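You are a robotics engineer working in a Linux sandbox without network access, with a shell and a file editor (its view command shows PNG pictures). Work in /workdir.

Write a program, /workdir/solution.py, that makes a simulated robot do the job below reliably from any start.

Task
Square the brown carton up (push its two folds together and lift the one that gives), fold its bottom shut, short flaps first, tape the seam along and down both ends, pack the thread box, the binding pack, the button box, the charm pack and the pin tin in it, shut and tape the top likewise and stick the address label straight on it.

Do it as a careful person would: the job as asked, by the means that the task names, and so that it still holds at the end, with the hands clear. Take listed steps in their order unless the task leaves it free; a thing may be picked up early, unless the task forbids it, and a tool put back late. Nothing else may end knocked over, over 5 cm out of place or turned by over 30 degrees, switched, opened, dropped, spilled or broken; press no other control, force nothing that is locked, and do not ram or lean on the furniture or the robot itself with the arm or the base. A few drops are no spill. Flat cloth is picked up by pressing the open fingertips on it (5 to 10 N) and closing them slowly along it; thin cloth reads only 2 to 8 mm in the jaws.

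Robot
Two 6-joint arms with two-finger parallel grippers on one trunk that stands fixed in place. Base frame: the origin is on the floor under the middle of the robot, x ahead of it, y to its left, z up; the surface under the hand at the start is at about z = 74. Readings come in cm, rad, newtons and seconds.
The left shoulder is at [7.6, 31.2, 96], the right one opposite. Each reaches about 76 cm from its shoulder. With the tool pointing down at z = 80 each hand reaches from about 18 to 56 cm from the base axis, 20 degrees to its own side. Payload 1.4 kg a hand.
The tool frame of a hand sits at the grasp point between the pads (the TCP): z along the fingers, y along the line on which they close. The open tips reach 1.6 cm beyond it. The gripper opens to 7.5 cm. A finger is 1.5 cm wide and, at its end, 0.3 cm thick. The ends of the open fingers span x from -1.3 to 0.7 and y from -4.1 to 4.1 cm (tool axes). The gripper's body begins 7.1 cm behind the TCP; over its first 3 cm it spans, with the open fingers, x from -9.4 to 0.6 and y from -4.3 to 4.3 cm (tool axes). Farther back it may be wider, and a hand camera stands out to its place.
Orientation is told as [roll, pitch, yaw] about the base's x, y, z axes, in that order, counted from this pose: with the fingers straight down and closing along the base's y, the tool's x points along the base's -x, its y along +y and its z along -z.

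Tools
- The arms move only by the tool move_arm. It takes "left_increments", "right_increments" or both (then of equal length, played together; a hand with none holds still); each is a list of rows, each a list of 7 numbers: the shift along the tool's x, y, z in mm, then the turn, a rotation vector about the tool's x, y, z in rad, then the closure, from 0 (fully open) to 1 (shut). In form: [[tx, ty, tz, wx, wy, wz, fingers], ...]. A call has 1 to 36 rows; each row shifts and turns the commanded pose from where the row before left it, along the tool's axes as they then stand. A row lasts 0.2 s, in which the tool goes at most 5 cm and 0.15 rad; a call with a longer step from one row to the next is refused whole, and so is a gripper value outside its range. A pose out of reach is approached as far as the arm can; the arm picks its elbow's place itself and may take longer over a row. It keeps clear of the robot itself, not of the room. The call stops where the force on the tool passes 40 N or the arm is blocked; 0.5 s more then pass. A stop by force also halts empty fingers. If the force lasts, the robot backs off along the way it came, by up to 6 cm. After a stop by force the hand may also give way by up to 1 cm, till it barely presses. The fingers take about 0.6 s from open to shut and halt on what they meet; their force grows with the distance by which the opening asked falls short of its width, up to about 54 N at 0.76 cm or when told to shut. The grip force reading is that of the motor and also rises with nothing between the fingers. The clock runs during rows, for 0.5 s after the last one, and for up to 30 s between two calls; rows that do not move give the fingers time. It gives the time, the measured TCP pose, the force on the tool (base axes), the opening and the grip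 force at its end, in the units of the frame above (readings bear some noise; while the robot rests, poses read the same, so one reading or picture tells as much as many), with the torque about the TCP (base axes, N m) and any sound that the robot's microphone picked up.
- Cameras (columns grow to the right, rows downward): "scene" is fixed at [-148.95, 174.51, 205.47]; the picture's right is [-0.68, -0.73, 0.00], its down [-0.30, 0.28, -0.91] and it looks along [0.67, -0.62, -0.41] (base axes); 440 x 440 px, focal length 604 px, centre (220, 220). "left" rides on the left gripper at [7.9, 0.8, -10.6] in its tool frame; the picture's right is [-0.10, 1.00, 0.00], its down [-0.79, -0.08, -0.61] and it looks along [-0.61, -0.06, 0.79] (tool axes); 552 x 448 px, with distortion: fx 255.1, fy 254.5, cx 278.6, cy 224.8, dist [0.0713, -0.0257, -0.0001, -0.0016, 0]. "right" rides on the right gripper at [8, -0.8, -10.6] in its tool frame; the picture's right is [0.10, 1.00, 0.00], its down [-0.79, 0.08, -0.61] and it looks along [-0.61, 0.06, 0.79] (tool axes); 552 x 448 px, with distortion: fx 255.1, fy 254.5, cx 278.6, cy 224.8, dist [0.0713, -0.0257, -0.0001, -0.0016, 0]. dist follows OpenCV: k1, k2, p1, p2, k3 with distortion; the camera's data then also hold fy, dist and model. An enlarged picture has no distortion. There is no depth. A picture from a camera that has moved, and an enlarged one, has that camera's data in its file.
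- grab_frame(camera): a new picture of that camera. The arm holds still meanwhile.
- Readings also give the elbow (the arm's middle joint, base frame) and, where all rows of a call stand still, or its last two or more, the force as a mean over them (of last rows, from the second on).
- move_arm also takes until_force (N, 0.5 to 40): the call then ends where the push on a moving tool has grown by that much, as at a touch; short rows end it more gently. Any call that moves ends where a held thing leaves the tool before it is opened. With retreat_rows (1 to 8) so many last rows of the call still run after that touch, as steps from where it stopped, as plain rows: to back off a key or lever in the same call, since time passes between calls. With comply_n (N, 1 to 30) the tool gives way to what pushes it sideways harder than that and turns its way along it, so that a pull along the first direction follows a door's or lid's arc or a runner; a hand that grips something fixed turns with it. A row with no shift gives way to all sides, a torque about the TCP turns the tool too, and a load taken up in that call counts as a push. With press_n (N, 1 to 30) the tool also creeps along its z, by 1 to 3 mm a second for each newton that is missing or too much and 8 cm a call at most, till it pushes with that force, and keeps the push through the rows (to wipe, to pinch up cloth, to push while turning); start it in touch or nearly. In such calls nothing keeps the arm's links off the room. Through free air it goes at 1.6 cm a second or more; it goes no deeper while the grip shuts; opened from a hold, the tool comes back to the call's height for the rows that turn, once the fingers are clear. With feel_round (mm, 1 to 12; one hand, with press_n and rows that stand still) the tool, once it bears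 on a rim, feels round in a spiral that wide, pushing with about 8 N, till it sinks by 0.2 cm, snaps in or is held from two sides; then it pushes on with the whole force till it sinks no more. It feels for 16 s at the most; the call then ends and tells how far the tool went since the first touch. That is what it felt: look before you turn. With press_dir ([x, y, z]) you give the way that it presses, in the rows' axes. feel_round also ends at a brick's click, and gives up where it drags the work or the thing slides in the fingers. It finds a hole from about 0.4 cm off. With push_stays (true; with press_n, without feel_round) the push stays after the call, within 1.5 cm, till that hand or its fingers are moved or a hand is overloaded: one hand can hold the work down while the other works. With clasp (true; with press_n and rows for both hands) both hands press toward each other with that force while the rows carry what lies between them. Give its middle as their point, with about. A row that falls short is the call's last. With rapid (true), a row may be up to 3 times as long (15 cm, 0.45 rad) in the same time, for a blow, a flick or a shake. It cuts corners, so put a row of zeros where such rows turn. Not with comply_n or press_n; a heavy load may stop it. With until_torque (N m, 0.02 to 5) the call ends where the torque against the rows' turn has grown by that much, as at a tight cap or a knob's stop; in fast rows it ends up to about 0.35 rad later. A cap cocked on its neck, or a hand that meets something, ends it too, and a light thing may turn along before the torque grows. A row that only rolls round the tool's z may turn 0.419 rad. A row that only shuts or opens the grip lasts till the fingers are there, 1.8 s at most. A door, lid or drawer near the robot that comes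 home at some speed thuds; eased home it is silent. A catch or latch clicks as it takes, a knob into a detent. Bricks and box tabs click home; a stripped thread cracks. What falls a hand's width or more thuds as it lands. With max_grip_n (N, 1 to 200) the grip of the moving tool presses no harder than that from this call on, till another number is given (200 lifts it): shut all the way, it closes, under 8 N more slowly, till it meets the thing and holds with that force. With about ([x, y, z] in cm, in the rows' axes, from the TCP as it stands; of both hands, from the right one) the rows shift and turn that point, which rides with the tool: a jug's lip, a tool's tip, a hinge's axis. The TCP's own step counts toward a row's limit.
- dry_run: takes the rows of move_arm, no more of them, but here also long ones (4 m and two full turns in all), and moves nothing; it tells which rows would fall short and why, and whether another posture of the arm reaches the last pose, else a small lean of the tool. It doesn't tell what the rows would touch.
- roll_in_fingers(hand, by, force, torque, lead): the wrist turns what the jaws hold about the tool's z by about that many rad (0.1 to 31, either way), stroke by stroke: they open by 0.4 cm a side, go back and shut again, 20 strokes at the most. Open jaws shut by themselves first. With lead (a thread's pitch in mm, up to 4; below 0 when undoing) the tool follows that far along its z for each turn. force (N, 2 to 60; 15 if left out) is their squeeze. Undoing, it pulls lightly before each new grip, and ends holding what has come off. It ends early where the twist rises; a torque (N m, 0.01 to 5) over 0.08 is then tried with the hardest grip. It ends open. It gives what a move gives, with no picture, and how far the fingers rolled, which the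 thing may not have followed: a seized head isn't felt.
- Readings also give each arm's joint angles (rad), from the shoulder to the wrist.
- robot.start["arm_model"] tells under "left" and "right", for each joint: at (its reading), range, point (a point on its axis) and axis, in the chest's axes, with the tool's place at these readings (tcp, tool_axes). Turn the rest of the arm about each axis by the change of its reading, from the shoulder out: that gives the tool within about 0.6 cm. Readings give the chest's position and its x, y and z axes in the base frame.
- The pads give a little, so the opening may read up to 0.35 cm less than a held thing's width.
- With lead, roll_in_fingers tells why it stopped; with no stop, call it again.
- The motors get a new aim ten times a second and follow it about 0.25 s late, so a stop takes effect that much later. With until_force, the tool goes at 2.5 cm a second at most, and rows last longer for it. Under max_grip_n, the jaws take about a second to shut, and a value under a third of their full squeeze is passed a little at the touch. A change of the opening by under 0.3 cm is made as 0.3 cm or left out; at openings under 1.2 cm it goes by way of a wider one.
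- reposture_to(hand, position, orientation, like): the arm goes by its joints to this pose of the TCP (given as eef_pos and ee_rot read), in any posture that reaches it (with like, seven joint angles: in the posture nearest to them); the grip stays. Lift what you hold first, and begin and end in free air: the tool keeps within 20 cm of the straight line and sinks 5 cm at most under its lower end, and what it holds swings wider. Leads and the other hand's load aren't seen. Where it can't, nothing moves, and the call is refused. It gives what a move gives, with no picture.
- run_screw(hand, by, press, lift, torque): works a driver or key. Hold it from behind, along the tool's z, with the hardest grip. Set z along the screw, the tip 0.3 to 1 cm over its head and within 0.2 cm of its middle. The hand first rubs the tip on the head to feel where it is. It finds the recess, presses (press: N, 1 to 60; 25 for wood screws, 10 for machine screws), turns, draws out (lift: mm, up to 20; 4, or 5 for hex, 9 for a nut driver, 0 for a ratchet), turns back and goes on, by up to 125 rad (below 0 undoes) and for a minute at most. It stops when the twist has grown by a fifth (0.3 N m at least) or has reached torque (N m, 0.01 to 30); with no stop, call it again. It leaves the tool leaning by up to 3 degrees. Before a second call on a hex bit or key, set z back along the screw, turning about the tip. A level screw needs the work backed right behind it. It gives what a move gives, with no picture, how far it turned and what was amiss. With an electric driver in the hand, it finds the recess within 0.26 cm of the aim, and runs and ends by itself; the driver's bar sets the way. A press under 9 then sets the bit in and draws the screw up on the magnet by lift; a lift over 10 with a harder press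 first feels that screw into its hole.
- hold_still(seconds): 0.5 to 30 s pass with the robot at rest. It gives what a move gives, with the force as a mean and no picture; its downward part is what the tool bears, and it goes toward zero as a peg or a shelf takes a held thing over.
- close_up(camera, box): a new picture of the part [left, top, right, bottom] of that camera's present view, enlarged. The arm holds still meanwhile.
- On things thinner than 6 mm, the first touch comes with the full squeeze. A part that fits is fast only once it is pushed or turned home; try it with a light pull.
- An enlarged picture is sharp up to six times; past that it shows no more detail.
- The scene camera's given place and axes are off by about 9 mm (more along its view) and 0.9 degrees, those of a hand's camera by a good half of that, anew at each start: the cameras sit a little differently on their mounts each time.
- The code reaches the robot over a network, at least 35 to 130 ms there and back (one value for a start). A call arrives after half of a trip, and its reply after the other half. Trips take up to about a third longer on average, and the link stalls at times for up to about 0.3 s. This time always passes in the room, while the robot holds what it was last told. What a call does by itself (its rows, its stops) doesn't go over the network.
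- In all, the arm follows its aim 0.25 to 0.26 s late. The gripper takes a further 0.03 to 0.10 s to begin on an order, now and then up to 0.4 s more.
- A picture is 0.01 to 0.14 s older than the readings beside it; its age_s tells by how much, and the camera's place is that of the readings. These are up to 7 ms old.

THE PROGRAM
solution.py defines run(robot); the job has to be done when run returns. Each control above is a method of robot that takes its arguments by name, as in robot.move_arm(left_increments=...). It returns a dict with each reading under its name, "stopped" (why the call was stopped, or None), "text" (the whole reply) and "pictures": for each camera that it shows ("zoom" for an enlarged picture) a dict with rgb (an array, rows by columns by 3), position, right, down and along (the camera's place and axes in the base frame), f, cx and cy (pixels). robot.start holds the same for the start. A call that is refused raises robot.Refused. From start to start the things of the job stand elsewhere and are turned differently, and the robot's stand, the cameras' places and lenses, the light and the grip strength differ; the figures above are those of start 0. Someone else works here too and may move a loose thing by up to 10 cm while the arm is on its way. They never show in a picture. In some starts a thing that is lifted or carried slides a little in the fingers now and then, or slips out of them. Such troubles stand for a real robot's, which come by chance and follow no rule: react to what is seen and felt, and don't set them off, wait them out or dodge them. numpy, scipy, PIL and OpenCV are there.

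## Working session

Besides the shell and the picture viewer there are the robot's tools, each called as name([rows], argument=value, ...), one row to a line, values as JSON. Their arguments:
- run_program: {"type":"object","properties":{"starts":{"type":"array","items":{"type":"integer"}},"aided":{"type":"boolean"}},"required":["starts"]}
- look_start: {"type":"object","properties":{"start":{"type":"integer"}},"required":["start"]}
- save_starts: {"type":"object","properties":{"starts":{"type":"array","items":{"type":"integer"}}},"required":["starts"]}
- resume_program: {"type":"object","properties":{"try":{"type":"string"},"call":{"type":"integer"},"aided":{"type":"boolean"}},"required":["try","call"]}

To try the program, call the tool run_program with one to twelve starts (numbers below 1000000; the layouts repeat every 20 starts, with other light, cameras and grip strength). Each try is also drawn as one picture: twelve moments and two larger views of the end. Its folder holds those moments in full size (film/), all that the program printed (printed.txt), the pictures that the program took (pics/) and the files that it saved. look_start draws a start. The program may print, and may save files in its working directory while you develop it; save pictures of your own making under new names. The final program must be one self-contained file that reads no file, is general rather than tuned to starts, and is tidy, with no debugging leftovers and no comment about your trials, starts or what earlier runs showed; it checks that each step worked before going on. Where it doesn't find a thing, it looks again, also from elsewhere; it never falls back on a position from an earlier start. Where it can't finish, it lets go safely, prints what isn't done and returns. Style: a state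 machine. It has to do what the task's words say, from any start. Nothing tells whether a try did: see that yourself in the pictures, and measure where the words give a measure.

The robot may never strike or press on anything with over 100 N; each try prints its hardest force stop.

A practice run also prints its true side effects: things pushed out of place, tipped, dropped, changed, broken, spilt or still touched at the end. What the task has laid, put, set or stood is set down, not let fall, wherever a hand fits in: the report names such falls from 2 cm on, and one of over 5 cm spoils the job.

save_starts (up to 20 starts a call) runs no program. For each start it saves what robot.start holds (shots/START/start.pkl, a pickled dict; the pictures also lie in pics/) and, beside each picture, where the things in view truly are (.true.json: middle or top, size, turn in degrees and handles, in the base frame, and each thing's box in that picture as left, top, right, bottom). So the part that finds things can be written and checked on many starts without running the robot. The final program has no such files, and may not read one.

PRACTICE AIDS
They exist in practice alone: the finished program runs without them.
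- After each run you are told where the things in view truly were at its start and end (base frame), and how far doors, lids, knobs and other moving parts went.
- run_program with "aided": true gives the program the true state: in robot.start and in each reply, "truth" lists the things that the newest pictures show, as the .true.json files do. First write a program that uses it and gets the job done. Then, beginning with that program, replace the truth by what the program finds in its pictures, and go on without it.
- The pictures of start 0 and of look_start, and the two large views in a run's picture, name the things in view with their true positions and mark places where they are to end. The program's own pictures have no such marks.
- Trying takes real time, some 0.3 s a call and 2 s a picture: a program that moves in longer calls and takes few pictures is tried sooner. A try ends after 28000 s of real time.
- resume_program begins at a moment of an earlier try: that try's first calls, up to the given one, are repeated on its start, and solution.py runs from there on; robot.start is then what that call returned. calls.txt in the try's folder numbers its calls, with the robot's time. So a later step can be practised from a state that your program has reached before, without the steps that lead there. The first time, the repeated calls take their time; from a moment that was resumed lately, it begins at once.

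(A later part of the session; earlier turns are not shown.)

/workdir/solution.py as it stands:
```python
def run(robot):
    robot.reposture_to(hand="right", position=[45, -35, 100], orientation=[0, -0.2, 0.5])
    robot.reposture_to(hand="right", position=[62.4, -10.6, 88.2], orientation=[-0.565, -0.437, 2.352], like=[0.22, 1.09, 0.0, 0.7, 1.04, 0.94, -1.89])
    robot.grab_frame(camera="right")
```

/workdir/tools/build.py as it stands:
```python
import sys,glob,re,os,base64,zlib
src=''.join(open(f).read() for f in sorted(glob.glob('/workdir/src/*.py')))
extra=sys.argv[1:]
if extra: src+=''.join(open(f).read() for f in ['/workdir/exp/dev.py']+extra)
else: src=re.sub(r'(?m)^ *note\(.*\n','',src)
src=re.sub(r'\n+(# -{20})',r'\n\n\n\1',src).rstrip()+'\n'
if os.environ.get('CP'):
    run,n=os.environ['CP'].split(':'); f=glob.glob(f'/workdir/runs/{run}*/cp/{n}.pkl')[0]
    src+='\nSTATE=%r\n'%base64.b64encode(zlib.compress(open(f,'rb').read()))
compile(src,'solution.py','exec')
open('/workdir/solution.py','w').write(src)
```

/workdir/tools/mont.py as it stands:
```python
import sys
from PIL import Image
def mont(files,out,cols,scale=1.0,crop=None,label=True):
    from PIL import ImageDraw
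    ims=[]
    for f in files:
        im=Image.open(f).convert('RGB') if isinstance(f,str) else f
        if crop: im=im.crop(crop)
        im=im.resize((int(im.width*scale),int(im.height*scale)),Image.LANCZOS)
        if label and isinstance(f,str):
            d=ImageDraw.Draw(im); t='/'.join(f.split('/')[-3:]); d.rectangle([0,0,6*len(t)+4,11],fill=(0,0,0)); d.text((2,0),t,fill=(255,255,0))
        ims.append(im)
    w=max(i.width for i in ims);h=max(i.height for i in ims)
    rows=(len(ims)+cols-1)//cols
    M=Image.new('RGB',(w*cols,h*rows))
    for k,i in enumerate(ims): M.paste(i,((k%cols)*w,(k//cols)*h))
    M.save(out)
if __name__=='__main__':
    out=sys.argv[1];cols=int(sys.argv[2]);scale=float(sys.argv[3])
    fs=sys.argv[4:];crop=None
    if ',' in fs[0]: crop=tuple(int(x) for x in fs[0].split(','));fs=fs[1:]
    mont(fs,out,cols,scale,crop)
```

resume_program(try="094_start143", call=682)

```text
start 143: the program ran to its end; ended at 1380 s after 3 calls; force stops 0; side effects: none; picture: runs/100_start143/film.png
truly, at the start (base frame, cm): brown carton middle [36.3, -10.1, 74.2], turned -96.0 degrees; thread box middle [57.3, 25.7, 76.1], turned -94.0 degrees; brown carton inside top [31.9, -9.6, 82.3], turned -96.0 degrees; binding pack middle [48.3, 26.4, 75.6], turned -94.0 degrees; button box middle [39.4, 28.1, 75.9], turned -94.0 degrees; charm pack middle [53.5, 15.3, 75.8], turned -94.0 degrees; pin tin middle [41.6, 16.4, 75.7], turned -94.0 degrees; address label middle [59.4, -30.1, 81.5], turned -114.0 degrees; brown carton front bottom flap middle [27.2, -9.1, 74.2], turned to 0.0 degrees (shut 90.0, open 0.0); brown carton left bottom flap middle [28.0, -5.7, 74.8], turned to 0.0 degrees (shut 90.0, open 0.0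); brown carton left wall middle [36.7, -6.6, 74.8], turned to 2.0 degrees (shut 90.0, open 0.0); brown carton back bottom flap middle [25.5, -25.0, 75.1], turned to 0.0 degrees (shut 90.0, open 0.0); brown carton back wall middle [34.5, -26.0, 75.1], turned to 178.0 degrees (shut 90.0, open 0.0); brown carton left top flap middle [45.4, -7.6, 74.8], turned to 0.0 degrees (shut 90.0, open 0.0); brown carton front top flap middle [45.4, -11.1, 74.2], turned to 0.0 degrees (shut 90.0, open 0.0); brown carton back top flap middle [43.6, -27.0, 75.1], turned to 0.0 degrees (shut 90.0, open 0.0)
truly, at the end (base frame, cm): brown carton middle [44.0, 3.6, 79.2], turned -14.0 degrees; thread box middle [39.3, -8.1, 76.2], turned -10.0 degrees; binding pack middle [41.2, -0.4, 75.6], turned -19.0 degrees; button box middle [50.2, -2.3, 76.0], turned -16.0 degrees; charm pack middle [44.0, -1.4, 77.6], turned -15.0 degrees; pin tin middle [48.5, -9.5, 75.9], turned -21.0 degrees; address label middle [41.2, -8.0, 84.5], turned -102.0 degrees; brown carton right wall middle [53.4, -7.1, 79.2], turned to 89.5 degrees (shut 90.0, open 0.0); brown carton right top flap middle [49.5, -6.2, 83.9], turned to 89.9 degrees (shut 90.0, open 0.0); carton leaflet middle [77.8, 1.1, 87.3], turned -101.0 degrees; brown carton back top flap middle [41.2, -8.4, 84.3], turned to 90.2 degrees (shut 90.0, open 0.0); brown carton front top flap middle [43.0, -0.4, 84.3], turned to 90.1 degrees (shut 90.0, open 0.0); label feeder middle [61.8, -31.3, 77.7], turned -114.0 degrees; brown carton back wall middle [40.2, -12.3, 79.2], turned to 90.5 degrees (shut 90.0, open 0.0); brown carton front bottom flap middle [43.0, -0.4, 74.2], turned to 90.0 degrees (shut 90.0, open 0.0); brown carton left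 top flap middle [34.7, -2.5, 83.9], turned to 89.9 degrees (shut 90.0, open 0.0)
truly, parts that move: brown carton front bottom flap turns from 90 (shut) to 0 (open) degrees: 0 at the start, -2.5 to 90.4 on the way, 90 at the end; brown carton left bottom flap turns from 90 (shut) to 0 (open) degrees: 0 at the start, 0 to 152 on the way, 89.7 at the end; brown carton left wall turns from 90 (shut) to 0 (open) degrees: 2 at the start, 2 to 135 on the way, 89.5 at the end; brown carton back bottom flap turns from 90 (shut) to 0 (open) degrees: 0 at the start, -2.4 to 90.4 on the way, 90 at the end; brown carton back wall turns from 90 (shut) to 0 (open) degrees: 178 at the start, 45 to 178 on the way, 90.5 at the end; brown carton left top flap turns from 90 (shut) to 0 (open) degrees: 0 at the start, 0 to 137.9 on the way, 89.9 at the end; brown carton front top flap turns from 90 (shut) to 0 (open) degrees: 0 at the start, -2.1 to 90.3 on the way, 90.1 at the end; brown carton back top flap turns from 90 (shut) to 0 (open) degrees: 0 at the start, 0 to 90.3 on the way, 90.2 at the end
```

resume_program(try="094_start144", call=699)

```text
start 144: the program ran to its end; ended at 1437 s after 3 calls; force stops 0; side effects: none; picture: runs/101_start144/film.png
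truly, at the start (base frame, cm): brown carton middle [37.5, -6.2, 74.2], turned -102.0 degrees; thread box middle [56.0, 25.0, 76.1], turned -90.0 degrees; brown carton inside top [33.2, -5.2, 82.3], turned -102.0 degrees; binding pack middle [47.0, 25.0, 75.6], turned -90.0 degrees; button box middle [38.0, 26.0, 75.9], turned -90.0 degrees; charm pack middle [53.0, 14.3, 75.8], turned -90.0 degrees; pin tin middle [41.0, 14.5, 75.7], turned -90.0 degrees; address label middle [58.2, -29.9, 81.5], turned -87.0 degrees; brown carton back wall middle [34.2, -21.8, 75.1], turned to 178.0 degrees (shut 90.0, open 0.0); brown carton back top flap middle [43.2, -23.7, 75.1], turned to 0.0 degrees (shut 90.0, open 0.0); brown carton back bottom flap middle [25.3, -19.9, 75.1], turned to 0.0 degrees (shut 90.0, open 0.0); brown carton left wall middle [38.2, -2.7, 74.8], turned to 2.0 degrees (shut 90.0, open 0.0); brown carton front top flap middle [46.5, -8.0, 74.2], turned to 0.0 degrees (shut 90.0, open 0.0); brown carton front bottom flap middle [28.6, -4.3, 74.2], turned to 0.0 degrees (shut 90.0, open 0.0); brown carton left top flap middle [46.8, -4.5, 74.8], turned to 0.0 degrees (shut 90.0, open 0.0); brown carton left bottom flap middle [29.7, -0.9, 74.8], turned to 0.0 degrees (shut 90.0, open 0.0)
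truly, at the end (base frame, cm): brown carton middle [43.8, 3.0, 79.2], turned -13.0 degrees; thread box middle [39.4, -8.4, 76.1], turned -10.0 degrees; binding pack middle [41.1, -1.2, 75.6], turned -18.0 degrees; button box middle [50.1, -2.9, 76.0], turned -15.0 degrees; charm pack middle [43.9, -1.7, 77.7], turned -12.0 degrees; pin tin middle [48.5, -9.9, 75.9], turned -14.0 degrees; address label middle [40.9, -8.7, 84.5], turned -103.0 degrees; brown carton right wall middle [53.3, -7.7, 79.2], turned to 89.6 degrees (shut 90.0, open 0.0); brown carton right top flap middle [49.4, -6.7, 83.9], turned to 90.0 degrees (shut 90.0, open 0.0); label feeder middle [60.8, -29.7, 77.7], turned -87.0 degrees; brown carton back top flap middle [41.1, -9.0, 84.3], turned to 90.3 degrees (shut 90.0, open 0.0); brown carton front top flap middle [42.8, -1.0, 84.3], turned to 90.1 degrees (shut 90.0, open 0.0); carton leaflet middle [81.6, -0.2, 87.3], turned -99.0 degrees; brown carton back wall middle [40.1, -13.0, 79.2], turned to 90.4 degrees (shut 90.0, open 0.0); brown carton left top flap middle [34.5, -3.3, 83.9], turned to 90.0 degrees (shut 90.0, open 0.0); brown carton left wall middle [30.6, -2.4, 79.2], turned to 89.6 degrees (shut 90.0, open 0.0)
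truly, parts that move: brown carton back wall turns from 90 (shut) to 0 (open) degrees: 178 at the start, 45 to 178 on the way, 90.4 at the end; brown carton back top flap turns from 90 (shut) to 0 (open) degrees: 0 at the start, 0 to 90.3 on the way, 90.3 at the end; brown carton back bottom flap turns from 90 (shut) to 0 (open) degrees: 0 at the start, -2.9 to 90.4 on the way, 90 at the end; brown carton left wall turns from 90 (shut) to 0 (open) degrees: 2 at the start, 2 to 135 on the way, 89.6 at the end; brown carton front top flap turns from 90 (shut) to 0 (open) degrees: 0 at the start, -2.1 to 90.3 on the way, 90.1 at the end; brown carton front bottom flap turns from 90 (shut) to 0 (open) degrees: 0 at the start, -1.9 to 90.3 on the way, 90 at the end; brown carton left top flap turns from 90 (shut) to 0 (open) degrees: 0 at the start, 0 to 137.9 on the way, 90 at the end; brown carton left bottom flap turns from 90 (shut) to 0 (open) degrees: 0 at the start, 0 to 152.2 on the way, 89.7 at the end
```

resume_program(try="094_start146", call=682)

```text
start 146: the program ran to its end; ended at 1359 s after 3 calls; force stops 0; side effects: none; picture: runs/102_start146/film.png
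truly, at the start (base frame, cm): brown carton middle [40.9, -4.7, 74.2], turned -93.0 degrees; thread box middle [56.0, 25.0, 76.1], turned -90.0 degrees; brown carton inside top [36.4, -4.5, 82.3], turned -93.0 degrees; binding pack middle [47.0, 25.0, 75.6], turned -90.0 degrees; button box middle [38.0, 26.0, 75.9], turned -90.0 degrees; charm pack middle [53.0, 14.3, 75.8], turned -90.0 degrees; pin tin middle [41.0, 14.5, 75.7], turned -90.0 degrees; address label middle [59.5, -32.8, 81.5], turned -83.0 degrees; brown carton front bottom flap middle [31.8, -4.2, 74.2], turned to 0.0 degrees (shut 90.0, open 0.0); brown carton back bottom flap middle [30.9, -20.2, 75.1], turned to 0.0 degrees (shut 90.0, open 0.0); brown carton left bottom flap middle [32.4, -0.7, 74.8], turned to 0.0 degrees (shut 90.0, open 0.0); brown carton right bottom flap middle [31.1, -23.7, 74.5], turned to -0.0 degrees (shut 90.0, open 0.0); brown carton back wall middle [40.0, -20.7, 75.1], turned to 178.0 degrees (shut 90.0, open 0.0); brown carton left wall middle [41.1, -1.2, 74.8], turned to 2.0 degrees (shut 90.0, open 0.0); brown carton right wall middle [39.9, -24.2, 74.5], turned to 2.0 degrees (shut 90.0, open 0.0); brown carton left top flap middle [49.8, -1.6, 74.8], turned to 0.0 degrees (shut 90.0, open 0.0)
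truly, at the end (base frame, cm): brown carton middle [45.1, 3.9, 79.2], turned -15.0 degrees; thread box middle [40.2, -7.2, 76.2], turned -11.0 degrees; binding pack middle [41.5, 0.4, 75.6], turned -20.0 degrees; button box middle [51.4, -2.2, 76.0], turned -19.0 degrees; charm pack middle [45.0, -0.9, 77.6], turned -16.0 degrees; pin tin middle [49.1, -8.9, 75.9], turned -18.0 degrees; address label middle [42.3, -7.7, 84.5], turned -105.0 degrees; brown carton right wall middle [54.4, -7.0, 79.2], turned to 89.6 degrees (shut 90.0, open 0.0); brown carton right top flap middle [50.4, -5.9, 83.9], turned to 90.0 degrees (shut 90.0, open 0.0); carton leaflet middle [81.1, -0.8, 87.3], turned -91.0 degrees; brown carton back top flap middle [42.1, -8.0, 84.3], turned to 90.3 degrees (shut 90.0, open 0.0); brown carton front top flap middle [44.1, 0.0, 84.3], turned to 90.1 degrees (shut 90.0, open 0.0); brown carton back wall middle [41.0, -11.9, 79.2], turned to 90.4 degrees (shut 90.0, open 0.0); label feeder middle [62.0, -32.5, 77.7], turned -83.0 degrees; brown carton left top flap middle [35.7, -2.0, 83.9], turned to 90.0 degrees (shut 90.0, open 0.0); brown carton left wall middle [31.8, -1.0, 79.2], turned to 89.6 degrees (shut 90.0, open 0.0)
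truly, parts that move: brown carton front bottom flap turns from 90 (shut) to 0 (open) degrees: 0 at the start, -1.5 to 90.3 on the way, 90 at the end; brown carton back bottom flap turns from 90 (shut) to 0 (open) degrees: 0 at the start, -3.5 to 90.4 on the way, 90 at the end; brown carton left bottom flap turns from 90 (shut) to 0 (open) degrees: 0 at the start, 0 to 153.4 on the way, 89.7 at the end; brown carton right bottom flap turns from 90 (shut) to 0 (open) degrees: -0 at the start, -0 to 153.9 on the way, 89.7 at the end; brown carton back wall turns from 90 (shut) to 0 (open) degrees: 178 at the start, 45 to 178 on the way, 90.4 at the end; brown carton left wall turns from 90 (shut) to 0 (open) degrees: 2 at the start, 2 to 94.9 on the way, 89.6 at the end; brown carton right wall turns from 90 (shut) to 0 (open) degrees: 2 at the start, 2 to 135 on the way, 89.6 at the end; brown carton left top flap turns from 90 (shut) to 0 (open) degrees: 0 at the start, 0 to 137.9 on the way, 90 at the end
```

resume_program(try="094_start147", call=677)

```text
start 147: the program ran to its end; ended at 1378 s after 3 calls; force stops 0; side effects: none; picture: runs/103_start147/film.png
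truly, at the start (base frame, cm): brown carton middle [37.8, -8.9, 74.2], turned -95.0 degrees; thread box middle [54.3, 25.2, 76.1], turned -80.0 degrees; brown carton inside top [33.4, -8.6, 82.3], turned -95.0 degrees; binding pack middle [45.4, 23.7, 75.6], turned -80.0 degrees; button box middle [36.4, 23.2, 75.9], turned -80.0 degrees; charm pack middle [53.1, 14.2, 75.8], turned -80.0 degrees; pin tin middle [41.3, 12.4, 75.7], turned -80.0 degrees; address label middle [59.5, -30.1, 81.5], turned -82.0 degrees; brown carton front bottom flap middle [28.7, -8.2, 74.2], turned to 0.0 degrees (shut 90.0, open 0.0); brown carton back bottom flap middle [27.4, -24.1, 75.1], turned to 0.0 degrees (shut 90.0, open 0.0); brown carton left bottom flap middle [29.4, -4.7, 74.8], turned to 0.0 degrees (shut 90.0, open 0.0); brown carton back wall middle [36.5, -24.8, 75.1], turned to 178.0 degrees (shut 90.0, open 0.0); brown carton left wall middle [38.1, -5.4, 74.8], turned to 2.0 degrees (shut 90.0, open 0.0); brown carton right bottom flap middle [27.5, -27.6, 74.5], turned to -0.0 degrees (shut 90.0, open 0.0); brown carton right wall middle [36.3, -28.4, 74.5], turned to 2.0 degrees (shut 90.0, open 0.0); brown carton front top flap middle [46.9, -9.7, 74.2], turned to 0.0 degrees (shut 90.0, open 0.0)
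truly, at the end (base frame, cm): brown carton middle [44.5, 4.0, 79.2], turned -14.0 degrees; thread box middle [40.5, -7.1, 76.1], turned -12.0 degrees; brown carton inside top [42.6, -3.9, 74.8], turned -14.0 degrees; binding pack middle [41.2, 0.4, 75.6], turned -18.0 degrees; button box middle [51.0, -2.3, 76.0], turned -15.0 degrees; charm pack middle [44.8, -0.4, 77.6], turned -13.0 degrees; pin tin middle [49.2, -9.0, 75.9], turned -6.0 degrees; address label middle [41.9, -7.6, 84.5], turned -104.0 degrees; brown carton right wall middle [54.1, -6.8, 79.2], turned to 88.1 degrees (shut 90.0, open 0.0); brown carton right top flap middle [50.2, -5.9, 83.9], turned to 89.9 degrees (shut 90.0, open 0.0); carton leaflet middle [76.1, 2.9, 87.3], turned -88.0 degrees; brown carton back top flap middle [42.1, -8.0, 84.3], turned to 90.2 degrees (shut 90.0, open 0.0); brown carton front top flap middle [43.6, 0.1, 84.3], turned to 90.1 degrees (shut 90.0, open 0.0); label feeder middle [62.0, -29.8, 77.7], turned -82.0 degrees; brown carton back wall middle [41.1, -12.0, 79.2], turned to 91.9 degrees (shut 90.0, open 0.0); brown carton front bottom flap middle [43.6, 0.1, 74.2], turned to 90.0 degrees (shut 90.0, open 0.0)
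truly, parts that move: brown carton front bottom flap turns from 90 (shut) to 0 (open) degrees: 0 at the start, -1.5 to 90.3 on the way, 90 at the end; brown carton back bottom flap turns from 90 (shut) to 0 (open) degrees: 0 at the start, -2.6 to 90.4 on the way, 90 at the end; brown carton left bottom flap turns from 90 (shut) to 0 (open) degrees: 0 at the start, 0 to 152.1 on the way, 89.7 at the end; brown carton back wall turns from 90 (shut) to 0 (open) degrees: 178 at the start, 45 to 178 on the way, 91.9 at the end; brown carton left wall turns from 90 (shut) to 0 (open) degrees: 2 at the start, 2 to 94.9 on the way, 88.1 at the end; brown carton right bottom flap turns from 90 (shut) to 0 (open) degrees: -0 at the start, -0 to 153.8 on the way, 89.7 at the end; brown carton right wall turns from 90 (shut) to 0 (open) degrees: 2 at the start, 2 to 135 on the way, 88.1 at the end; brown carton front top flap turns from 90 (shut) to 0 (open) degrees: 0 at the start, -2.6 to 90.3 on the way, 90.1 at the end
```

resume_program(try="094_start149", call=705)

```text
start 149: the program ran to its end; ended at 1438 s after 3 calls; force stops 0; side effects: none; picture: runs/104_start149/film.png
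truly, at the start (base frame, cm): brown carton middle [36.2, -6.3, 74.2], turned -60.0 degrees; thread box middle [56.9, 27.2, 76.1], turned -90.0 degrees; brown carton inside top [32.4, -8.6, 82.3], turned -60.0 degrees; binding pack middle [47.9, 27.3, 75.6], turned -90.0 degrees; button box middle [38.9, 28.3, 75.9], turned -90.0 degrees; charm pack middle [53.9, 16.5, 75.8], turned -90.0 degrees; pin tin middle [41.9, 16.8, 75.7], turned -90.0 degrees; address label middle [61.9, -31.2, 81.5], turned -86.0 degrees; brown carton left bottom flap middle [26.9, -7.7, 74.8], turned to 0.0 degrees (shut 90.0, open 0.0); brown carton front bottom flap middle [28.3, -10.9, 74.2], turned to 0.0 degrees (shut 90.0, open 0.0); brown carton left wall middle [34.4, -3.3, 74.8], turned to 2.0 degrees (shut 90.0, open 0.0); brown carton back bottom flap middle [36.4, -24.7, 75.1], turned to 0.0 degrees (shut 90.0, open 0.0); brown carton back wall middle [44.3, -20.1, 75.1], turned to 178.0 degrees (shut 90.0, open 0.0); brown carton left top flap middle [42.0, 1.2, 74.8], turned to 0.0 degrees (shut 90.0, open 0.0); brown carton front top flap middle [44.1, -1.7, 74.2], turned to 0.0 degrees (shut 90.0, open 0.0); brown carton back top flap middle [52.2, -15.5, 75.1], turned to 0.0 degrees (shut 90.0, open 0.0)
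truly, at the end (base frame, cm): brown carton middle [45.2, 4.0, 79.2], turned -16.0 degrees; thread box middle [40.3, -7.3, 76.2], turned -14.0 degrees; binding pack middle [41.1, 0.8, 75.7], turned -20.0 degrees; button box middle [51.1, -2.6, 76.0], turned -18.0 degrees; charm pack middle [45.0, -0.9, 77.6], turned -16.0 degrees; pin tin middle [48.8, -9.0, 75.9], turned -19.0 degrees; address label middle [41.8, -7.4, 84.5], turned -105.0 degrees; brown carton right wall middle [54.3, -7.1, 79.2], turned to 89.5 degrees (shut 90.0, open 0.0); brown carton right top flap middle [50.3, -6.0, 83.9], turned to 89.9 degrees (shut 90.0, open 0.0); brown carton back top flap middle [42.0, -7.9, 84.3], turned to 90.1 degrees (shut 90.0, open 0.0); brown carton front top flap middle [44.1, 0.0, 84.3], turned to 90.1 degrees (shut 90.0, open 0.0); carton leaflet middle [79.7, 2.3, 87.3], turned -103.0 degrees; brown carton back wall middle [40.8, -11.8, 79.2], turned to 90.5 degrees (shut 90.0, open 0.0); label feeder middle [64.5, -31.1, 77.7], turned -86.0 degrees; brown carton front bottom flap middle [44.1, 0.1, 74.2], turned to 90.0 degrees (shut 90.0, open 0.0); brown carton left top flap middle [35.7, -1.8, 83.9], turned to 89.9 degrees (shut 90.0, open 0.0)
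truly, parts that move: brown carton left bottom flap turns from 90 (shut) to 0 (open) degrees: 0 at the start, 0 to 152.4 on the way, 89.7 at the end; brown carton front bottom flap turns from 90 (shut) to 0 (open) degrees: 0 at the start, -1.8 to 90.3 on the way, 90 at the end; brown carton left wall turns from 90 (shut) to 0 (open) degrees: 2 at the start, 2 to 135 on the way, 89.5 at the end; brown carton back bottom flap turns from 90 (shut) to 0 (open) degrees: 0 at the start, -2.6 to 90.4 on the way, 90 at the end; brown carton back wall turns from 90 (shut) to 0 (open) degrees: 178 at the start, 45 to 178 on the way, 90.5 at the end; brown carton left top flap turns from 90 (shut) to 0 (open) degrees: 0 at the start, 0 to 137.9 on the way, 89.9 at the end; brown carton front top flap turns from 90 (shut) to 0 (open) degrees: 0 at the start, -2.1 to 90.3 on the way, 90.1 at the end; brown carton back top flap turns from 90 (shut) to 0 (open) degrees: 0 at the start, -0.1 to 90.3 on the way, 90.1 at the end
```

resume_program(try="094_start150", call=653)

```text
start 150: the program ran to its end; ended at 1334 s after 3 calls; force stops 0; side effects: none; picture: runs/105_start150/film.png
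truly, at the start (base frame, cm): brown carton middle [39.5, -8.5, 74.2], turned -90.0 degrees; thread box middle [56.0, 25.0, 76.1], turned -90.0 degrees; brown carton inside top [35.0, -8.5, 82.3], turned -90.0 degrees; binding pack middle [47.0, 25.0, 75.6], turned -90.0 degrees; button box middle [38.0, 26.0, 75.9], turned -90.0 degrees; charm pack middle [53.0, 14.3, 75.8], turned -90.0 degrees; pin tin middle [41.0, 14.5, 75.7], turned -90.0 degrees; address label middle [59.9, -31.0, 81.5], turned -90.0 degrees; order board middle [47.0, 20.5, 74.3], turned -90.0 degrees; brown carton front bottom flap middle [30.4, -8.5, 74.2], turned to 0.0 degrees (shut 90.0, open 0.0); brown carton left bottom flap middle [30.8, -5.0, 74.8], turned to 0.0 degrees (shut 90.0, open 0.0); brown carton back bottom flap middle [30.4, -24.5, 75.1], turned to 0.0 degrees (shut 90.0, open 0.0); brown carton left wall middle [39.5, -5.0, 74.8], turned to 2.0 degrees (shut 90.0, open 0.0); brown carton back wall middle [39.5, -24.5, 75.1], turned to 178.0 degrees (shut 90.0, open 0.0); brown carton right bottom flap middle [30.8, -28.0, 74.5], turned to -0.0 degrees (shut 90.0, open 0.0); brown carton right wall middle [39.5, -28.0, 74.5], turned to 2.0 degrees (shut 90.0, open 0.0)
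truly, at the end (base frame, cm): brown carton middle [44.7, 3.9, 79.2], turned -12.0 degrees; thread box middle [40.6, -7.5, 76.1], turned -8.0 degrees; brown carton inside top [43.0, -4.0, 74.8], turned -12.0 degrees; binding pack middle [42.1, -0.2, 75.6], turned -17.0 degrees; button box middle [51.2, -2.3, 76.0], turned -15.0 degrees; charm pack middle [44.9, -1.1, 77.6], turned -12.0 degrees; pin tin middle [49.2, -9.0, 75.9], turned -16.0 degrees; address label middle [42.2, -7.7, 84.5], turned -102.0 degrees; brown carton right wall middle [54.5, -6.6, 79.2], turned to 89.5 degrees (shut 90.0, open 0.0); brown carton right top flap middle [50.5, -5.7, 83.9], turned to 90.0 degrees (shut 90.0, open 0.0); carton leaflet middle [78.0, 0.0, 87.3], turned -90.0 degrees; brown carton back top flap middle [42.2, -8.1, 84.3], turned to 90.2 degrees (shut 90.0, open 0.0); brown carton front top flap middle [43.9, 0.0, 84.3], turned to 90.1 degrees (shut 90.0, open 0.0); brown carton back wall middle [41.3, -12.1, 79.2], turned to 90.5 degrees (shut 90.0, open 0.0); label feeder middle [62.5, -31.0, 77.7], turned -90.0 degrees; brown carton back bottom flap middle [42.2, -8.1, 74.2], turned to 90.0 degrees (shut 90.0, open 0.0)
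truly, parts that move: brown carton front bottom flap turns from 90 (shut) to 0 (open) degrees: 0 at the start, -2.4 to 90.3 on the way, 90 at the end; brown carton left bottom flap turns from 90 (shut) to 0 (open) degrees: 0 at the start, 0 to 152.4 on the way, 89.7 at the end; brown carton back bottom flap turns from 90 (shut) to 0 (open) degrees: 0 at the start, -3 to 90.4 on the way, 90 at the end; brown carton left wall turns from 90 (shut) to 0 (open) degrees: 2 at the start, 2 to 96.6 on the way, 89.5 at the end; brown carton back wall turns from 90 (shut) to 0 (open) degrees: 178 at the start, 45 to 178 on the way, 90.5 at the end; brown carton right bottom flap turns from 90 (shut) to 0 (open) degrees: -0 at the start, -0 to 155.9 on the way, 89.7 at the end; brown carton right wall turns from 90 (shut) to 0 (open) degrees: 2 at the start, 2 to 135 on the way, 89.5 at the end; brown carton right top flap turns from 90 (shut) to 0 (open) degrees: -0 at the start, -0 to 143.5 on the way, 90 at the end
```

resume_program(try="094_start151", call=683)

```text
start 151: the program ran to its end; ended at 1376 s after 3 calls; force stops 0; side effects: none; picture: runs/106_start151/film.png
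truly, at the start (base frame, cm): brown carton middle [39.5, -8.5, 74.2], turned -90.0 degrees; thread box middle [56.0, 25.0, 76.1], turned -90.0 degrees; brown carton inside top [35.0, -8.5, 82.3], turned -90.0 degrees; binding pack middle [47.0, 25.0, 75.6], turned -90.0 degrees; button box middle [38.0, 26.0, 75.9], turned -90.0 degrees; charm pack middle [53.0, 14.3, 75.8], turned -90.0 degrees; pin tin middle [41.0, 14.5, 75.7], turned -90.0 degrees; address label middle [59.9, -31.0, 81.5], turned -90.0 degrees; brown carton left bottom flap middle [30.8, -5.0, 74.8], turned to 0.0 degrees (shut 90.0, open 0.0); brown carton front bottom flap middle [30.4, -8.5, 74.2], turned to 0.0 degrees (shut 90.0, open 0.0); brown carton left wall middle [39.5, -5.0, 74.8], turned to 2.0 degrees (shut 90.0, open 0.0); brown carton back bottom flap middle [30.4, -24.5, 75.1], turned to 0.0 degrees (shut 90.0, open 0.0); brown carton left top flap middle [48.2, -5.0, 74.8], turned to 0.0 degrees (shut 90.0, open 0.0); brown carton back wall middle [39.5, -24.5, 75.1], turned to 178.0 degrees (shut 90.0, open 0.0); brown carton front top flap middle [48.6, -8.5, 74.2], turned to 0.0 degrees (shut 90.0, open 0.0); brown carton right bottom flap middle [30.8, -28.0, 74.5], turned to -0.0 degrees (shut 90.0, open 0.0)
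truly, at the end (base frame, cm): brown carton middle [43.3, 3.4, 79.2], turned -13.0 degrees; binding pack middle [40.9, -0.6, 75.6], turned -19.0 degrees; button box middle [49.8, -2.5, 76.0], turned -16.0 degrees; charm pack middle [43.6, -1.5, 77.6], turned -14.0 degrees; pin tin middle [48.0, -9.5, 75.9], turned -16.0 degrees; address label middle [40.3, -8.4, 84.5], turned -103.0 degrees; brown carton right wall middle [52.8, -7.3, 79.2], turned to 89.6 degrees (shut 90.0, open 0.0); brown carton right top flap middle [48.9, -6.4, 83.9], turned to 90.0 degrees (shut 90.0, open 0.0); carton leaflet middle [78.0, 0.0, 87.3], turned -90.0 degrees; brown carton back top flap middle [40.6, -8.6, 84.3], turned to 90.3 degrees (shut 90.0, open 0.0); brown carton front top flap middle [42.4, -0.6, 84.3], turned to 90.1 degrees (shut 90.0, open 0.0); label feeder middle [62.5, -31.0, 77.7], turned -90.0 degrees; brown carton back wall middle [39.6, -12.6, 79.2], turned to 90.4 degrees (shut 90.0, open 0.0); brown carton front bottom flap middle [42.4, -0.6, 74.2], turned to 90.0 degrees (shut 90.0, open 0.0); brown carton left top flap middle [34.1, -2.8, 83.9], turned to 90.0 degrees (shut 90.0, open 0.0); brown carton left bottom flap middle [34.1, -2.8, 74.5], turned to 89.7 degrees (shut 90.0, open 0.0)
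truly, parts that move: brown carton left bottom flap turns from 90 (shut) to 0 (open) degrees: 0 at the start, 0 to 152.5 on the way, 89.7 at the end; brown carton front bottom flap turns from 90 (shut) to 0 (open) degrees: 0 at the start, -1.5 to 90.3 on the way, 90 at the end; brown carton left wall turns from 90 (shut) to 0 (open) degrees: 2 at the start, 2 to 96.5 on the way, 89.6 at the end; brown carton back bottom flap turns from 90 (shut) to 0 (open) degrees: 0 at the start, -2.2 to 90.3 on the way, 90 at the end; brown carton left top flap turns from 90 (shut) to 0 (open) degrees: 0 at the start, 0 to 137.9 on the way, 90 at the end; brown carton back wall turns from 90 (shut) to 0 (open) degrees: 178 at the start, 45 to 178 on the way, 90.4 at the end; brown carton front top flap turns from 90 (shut) to 0 (open) degrees: 0 at the start, -2.1 to 90.3 on the way, 90.1 at the end; brown carton right bottom flap turns from 90 (shut) to 0 (open) degrees: -0 at the start, -0 to 152.5 on the way, 89.7 at the end
```

```bash
cd /workdir && cp /tmp/final_094.py solution.py && md5sum solution.py && python3 tools/build.py && md5sum solution.py && wc -l solution.py; python3 tools/mont.py v/a.png 4 0.9 250,100,552,400 $(for n in 140 141 142 143 144 145 146 147 148 149 150 151; do ls runs/09[5-9]_start$n/pics/*_right.png runs/10[0-6]_start$n/pics/*_right.png 2>/dev/null | tail -1; done); for n in 145 148 149; do echo == $n; cat runs/094_start$n/printed.txt; done; cat runs/094_start*/printed.txt | wc -l
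```

```text
02020e5fdd43cbb9dc6267e8f1dcc0c7  solution.py
02020e5fdd43cbb9dc6267e8f1dcc0c7  solution.py
2373 solution.py
== 145
Trouble in pack: the binding pack has tilted in the fingers.
Trouble in tape: an arm was stopped: stopped in row 6 (right hand): the held thing left the tool; the commanded pose is now the measured one.
== 148
Trouble in pack: the hand missed the binding pack.
Trouble in tape: the gun has swung round in the fingers.
== 149
Trouble in pack: a finger landed on the binding pack.
5
```

View /workdir/v/a.png

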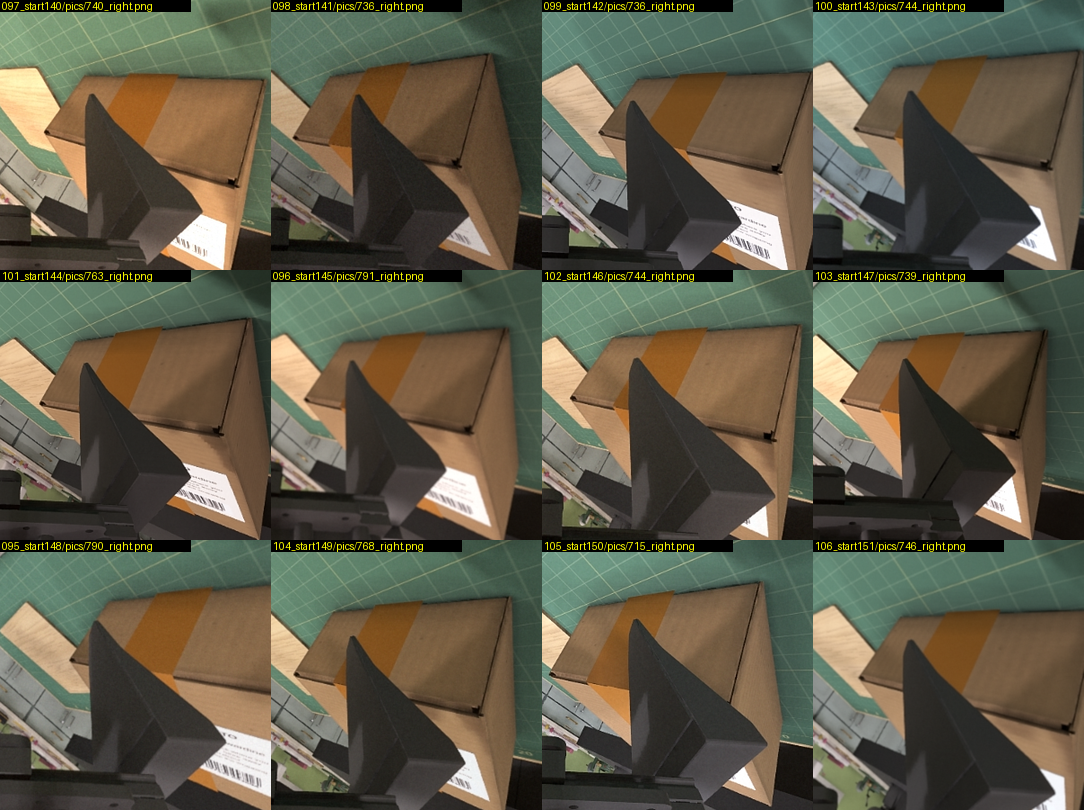

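```bash
cd /workdir && md5sum solution.py /tmp/final_094.py && wc -l solution.py && python3 -m py_compile solution.py && echo compiled && grep -nE "open\(|pickle|np\.load|imread|imwrite|truth" solution.py | head
```

```text
02020e5fdd43cbb9dc6267e8f1dcc0c7  solution.py
02020e5fdd43cbb9dc6267e8f1dcc0c7  /tmp/final_094.py
2373 solution.py
compiled
2152:        if self.shorts_open():
2156:    def shorts_open(self):
2165:        return SHORTS_PLACE if self.part == BOTTOM and self.shorts_open() else TAPING_PLACE
```

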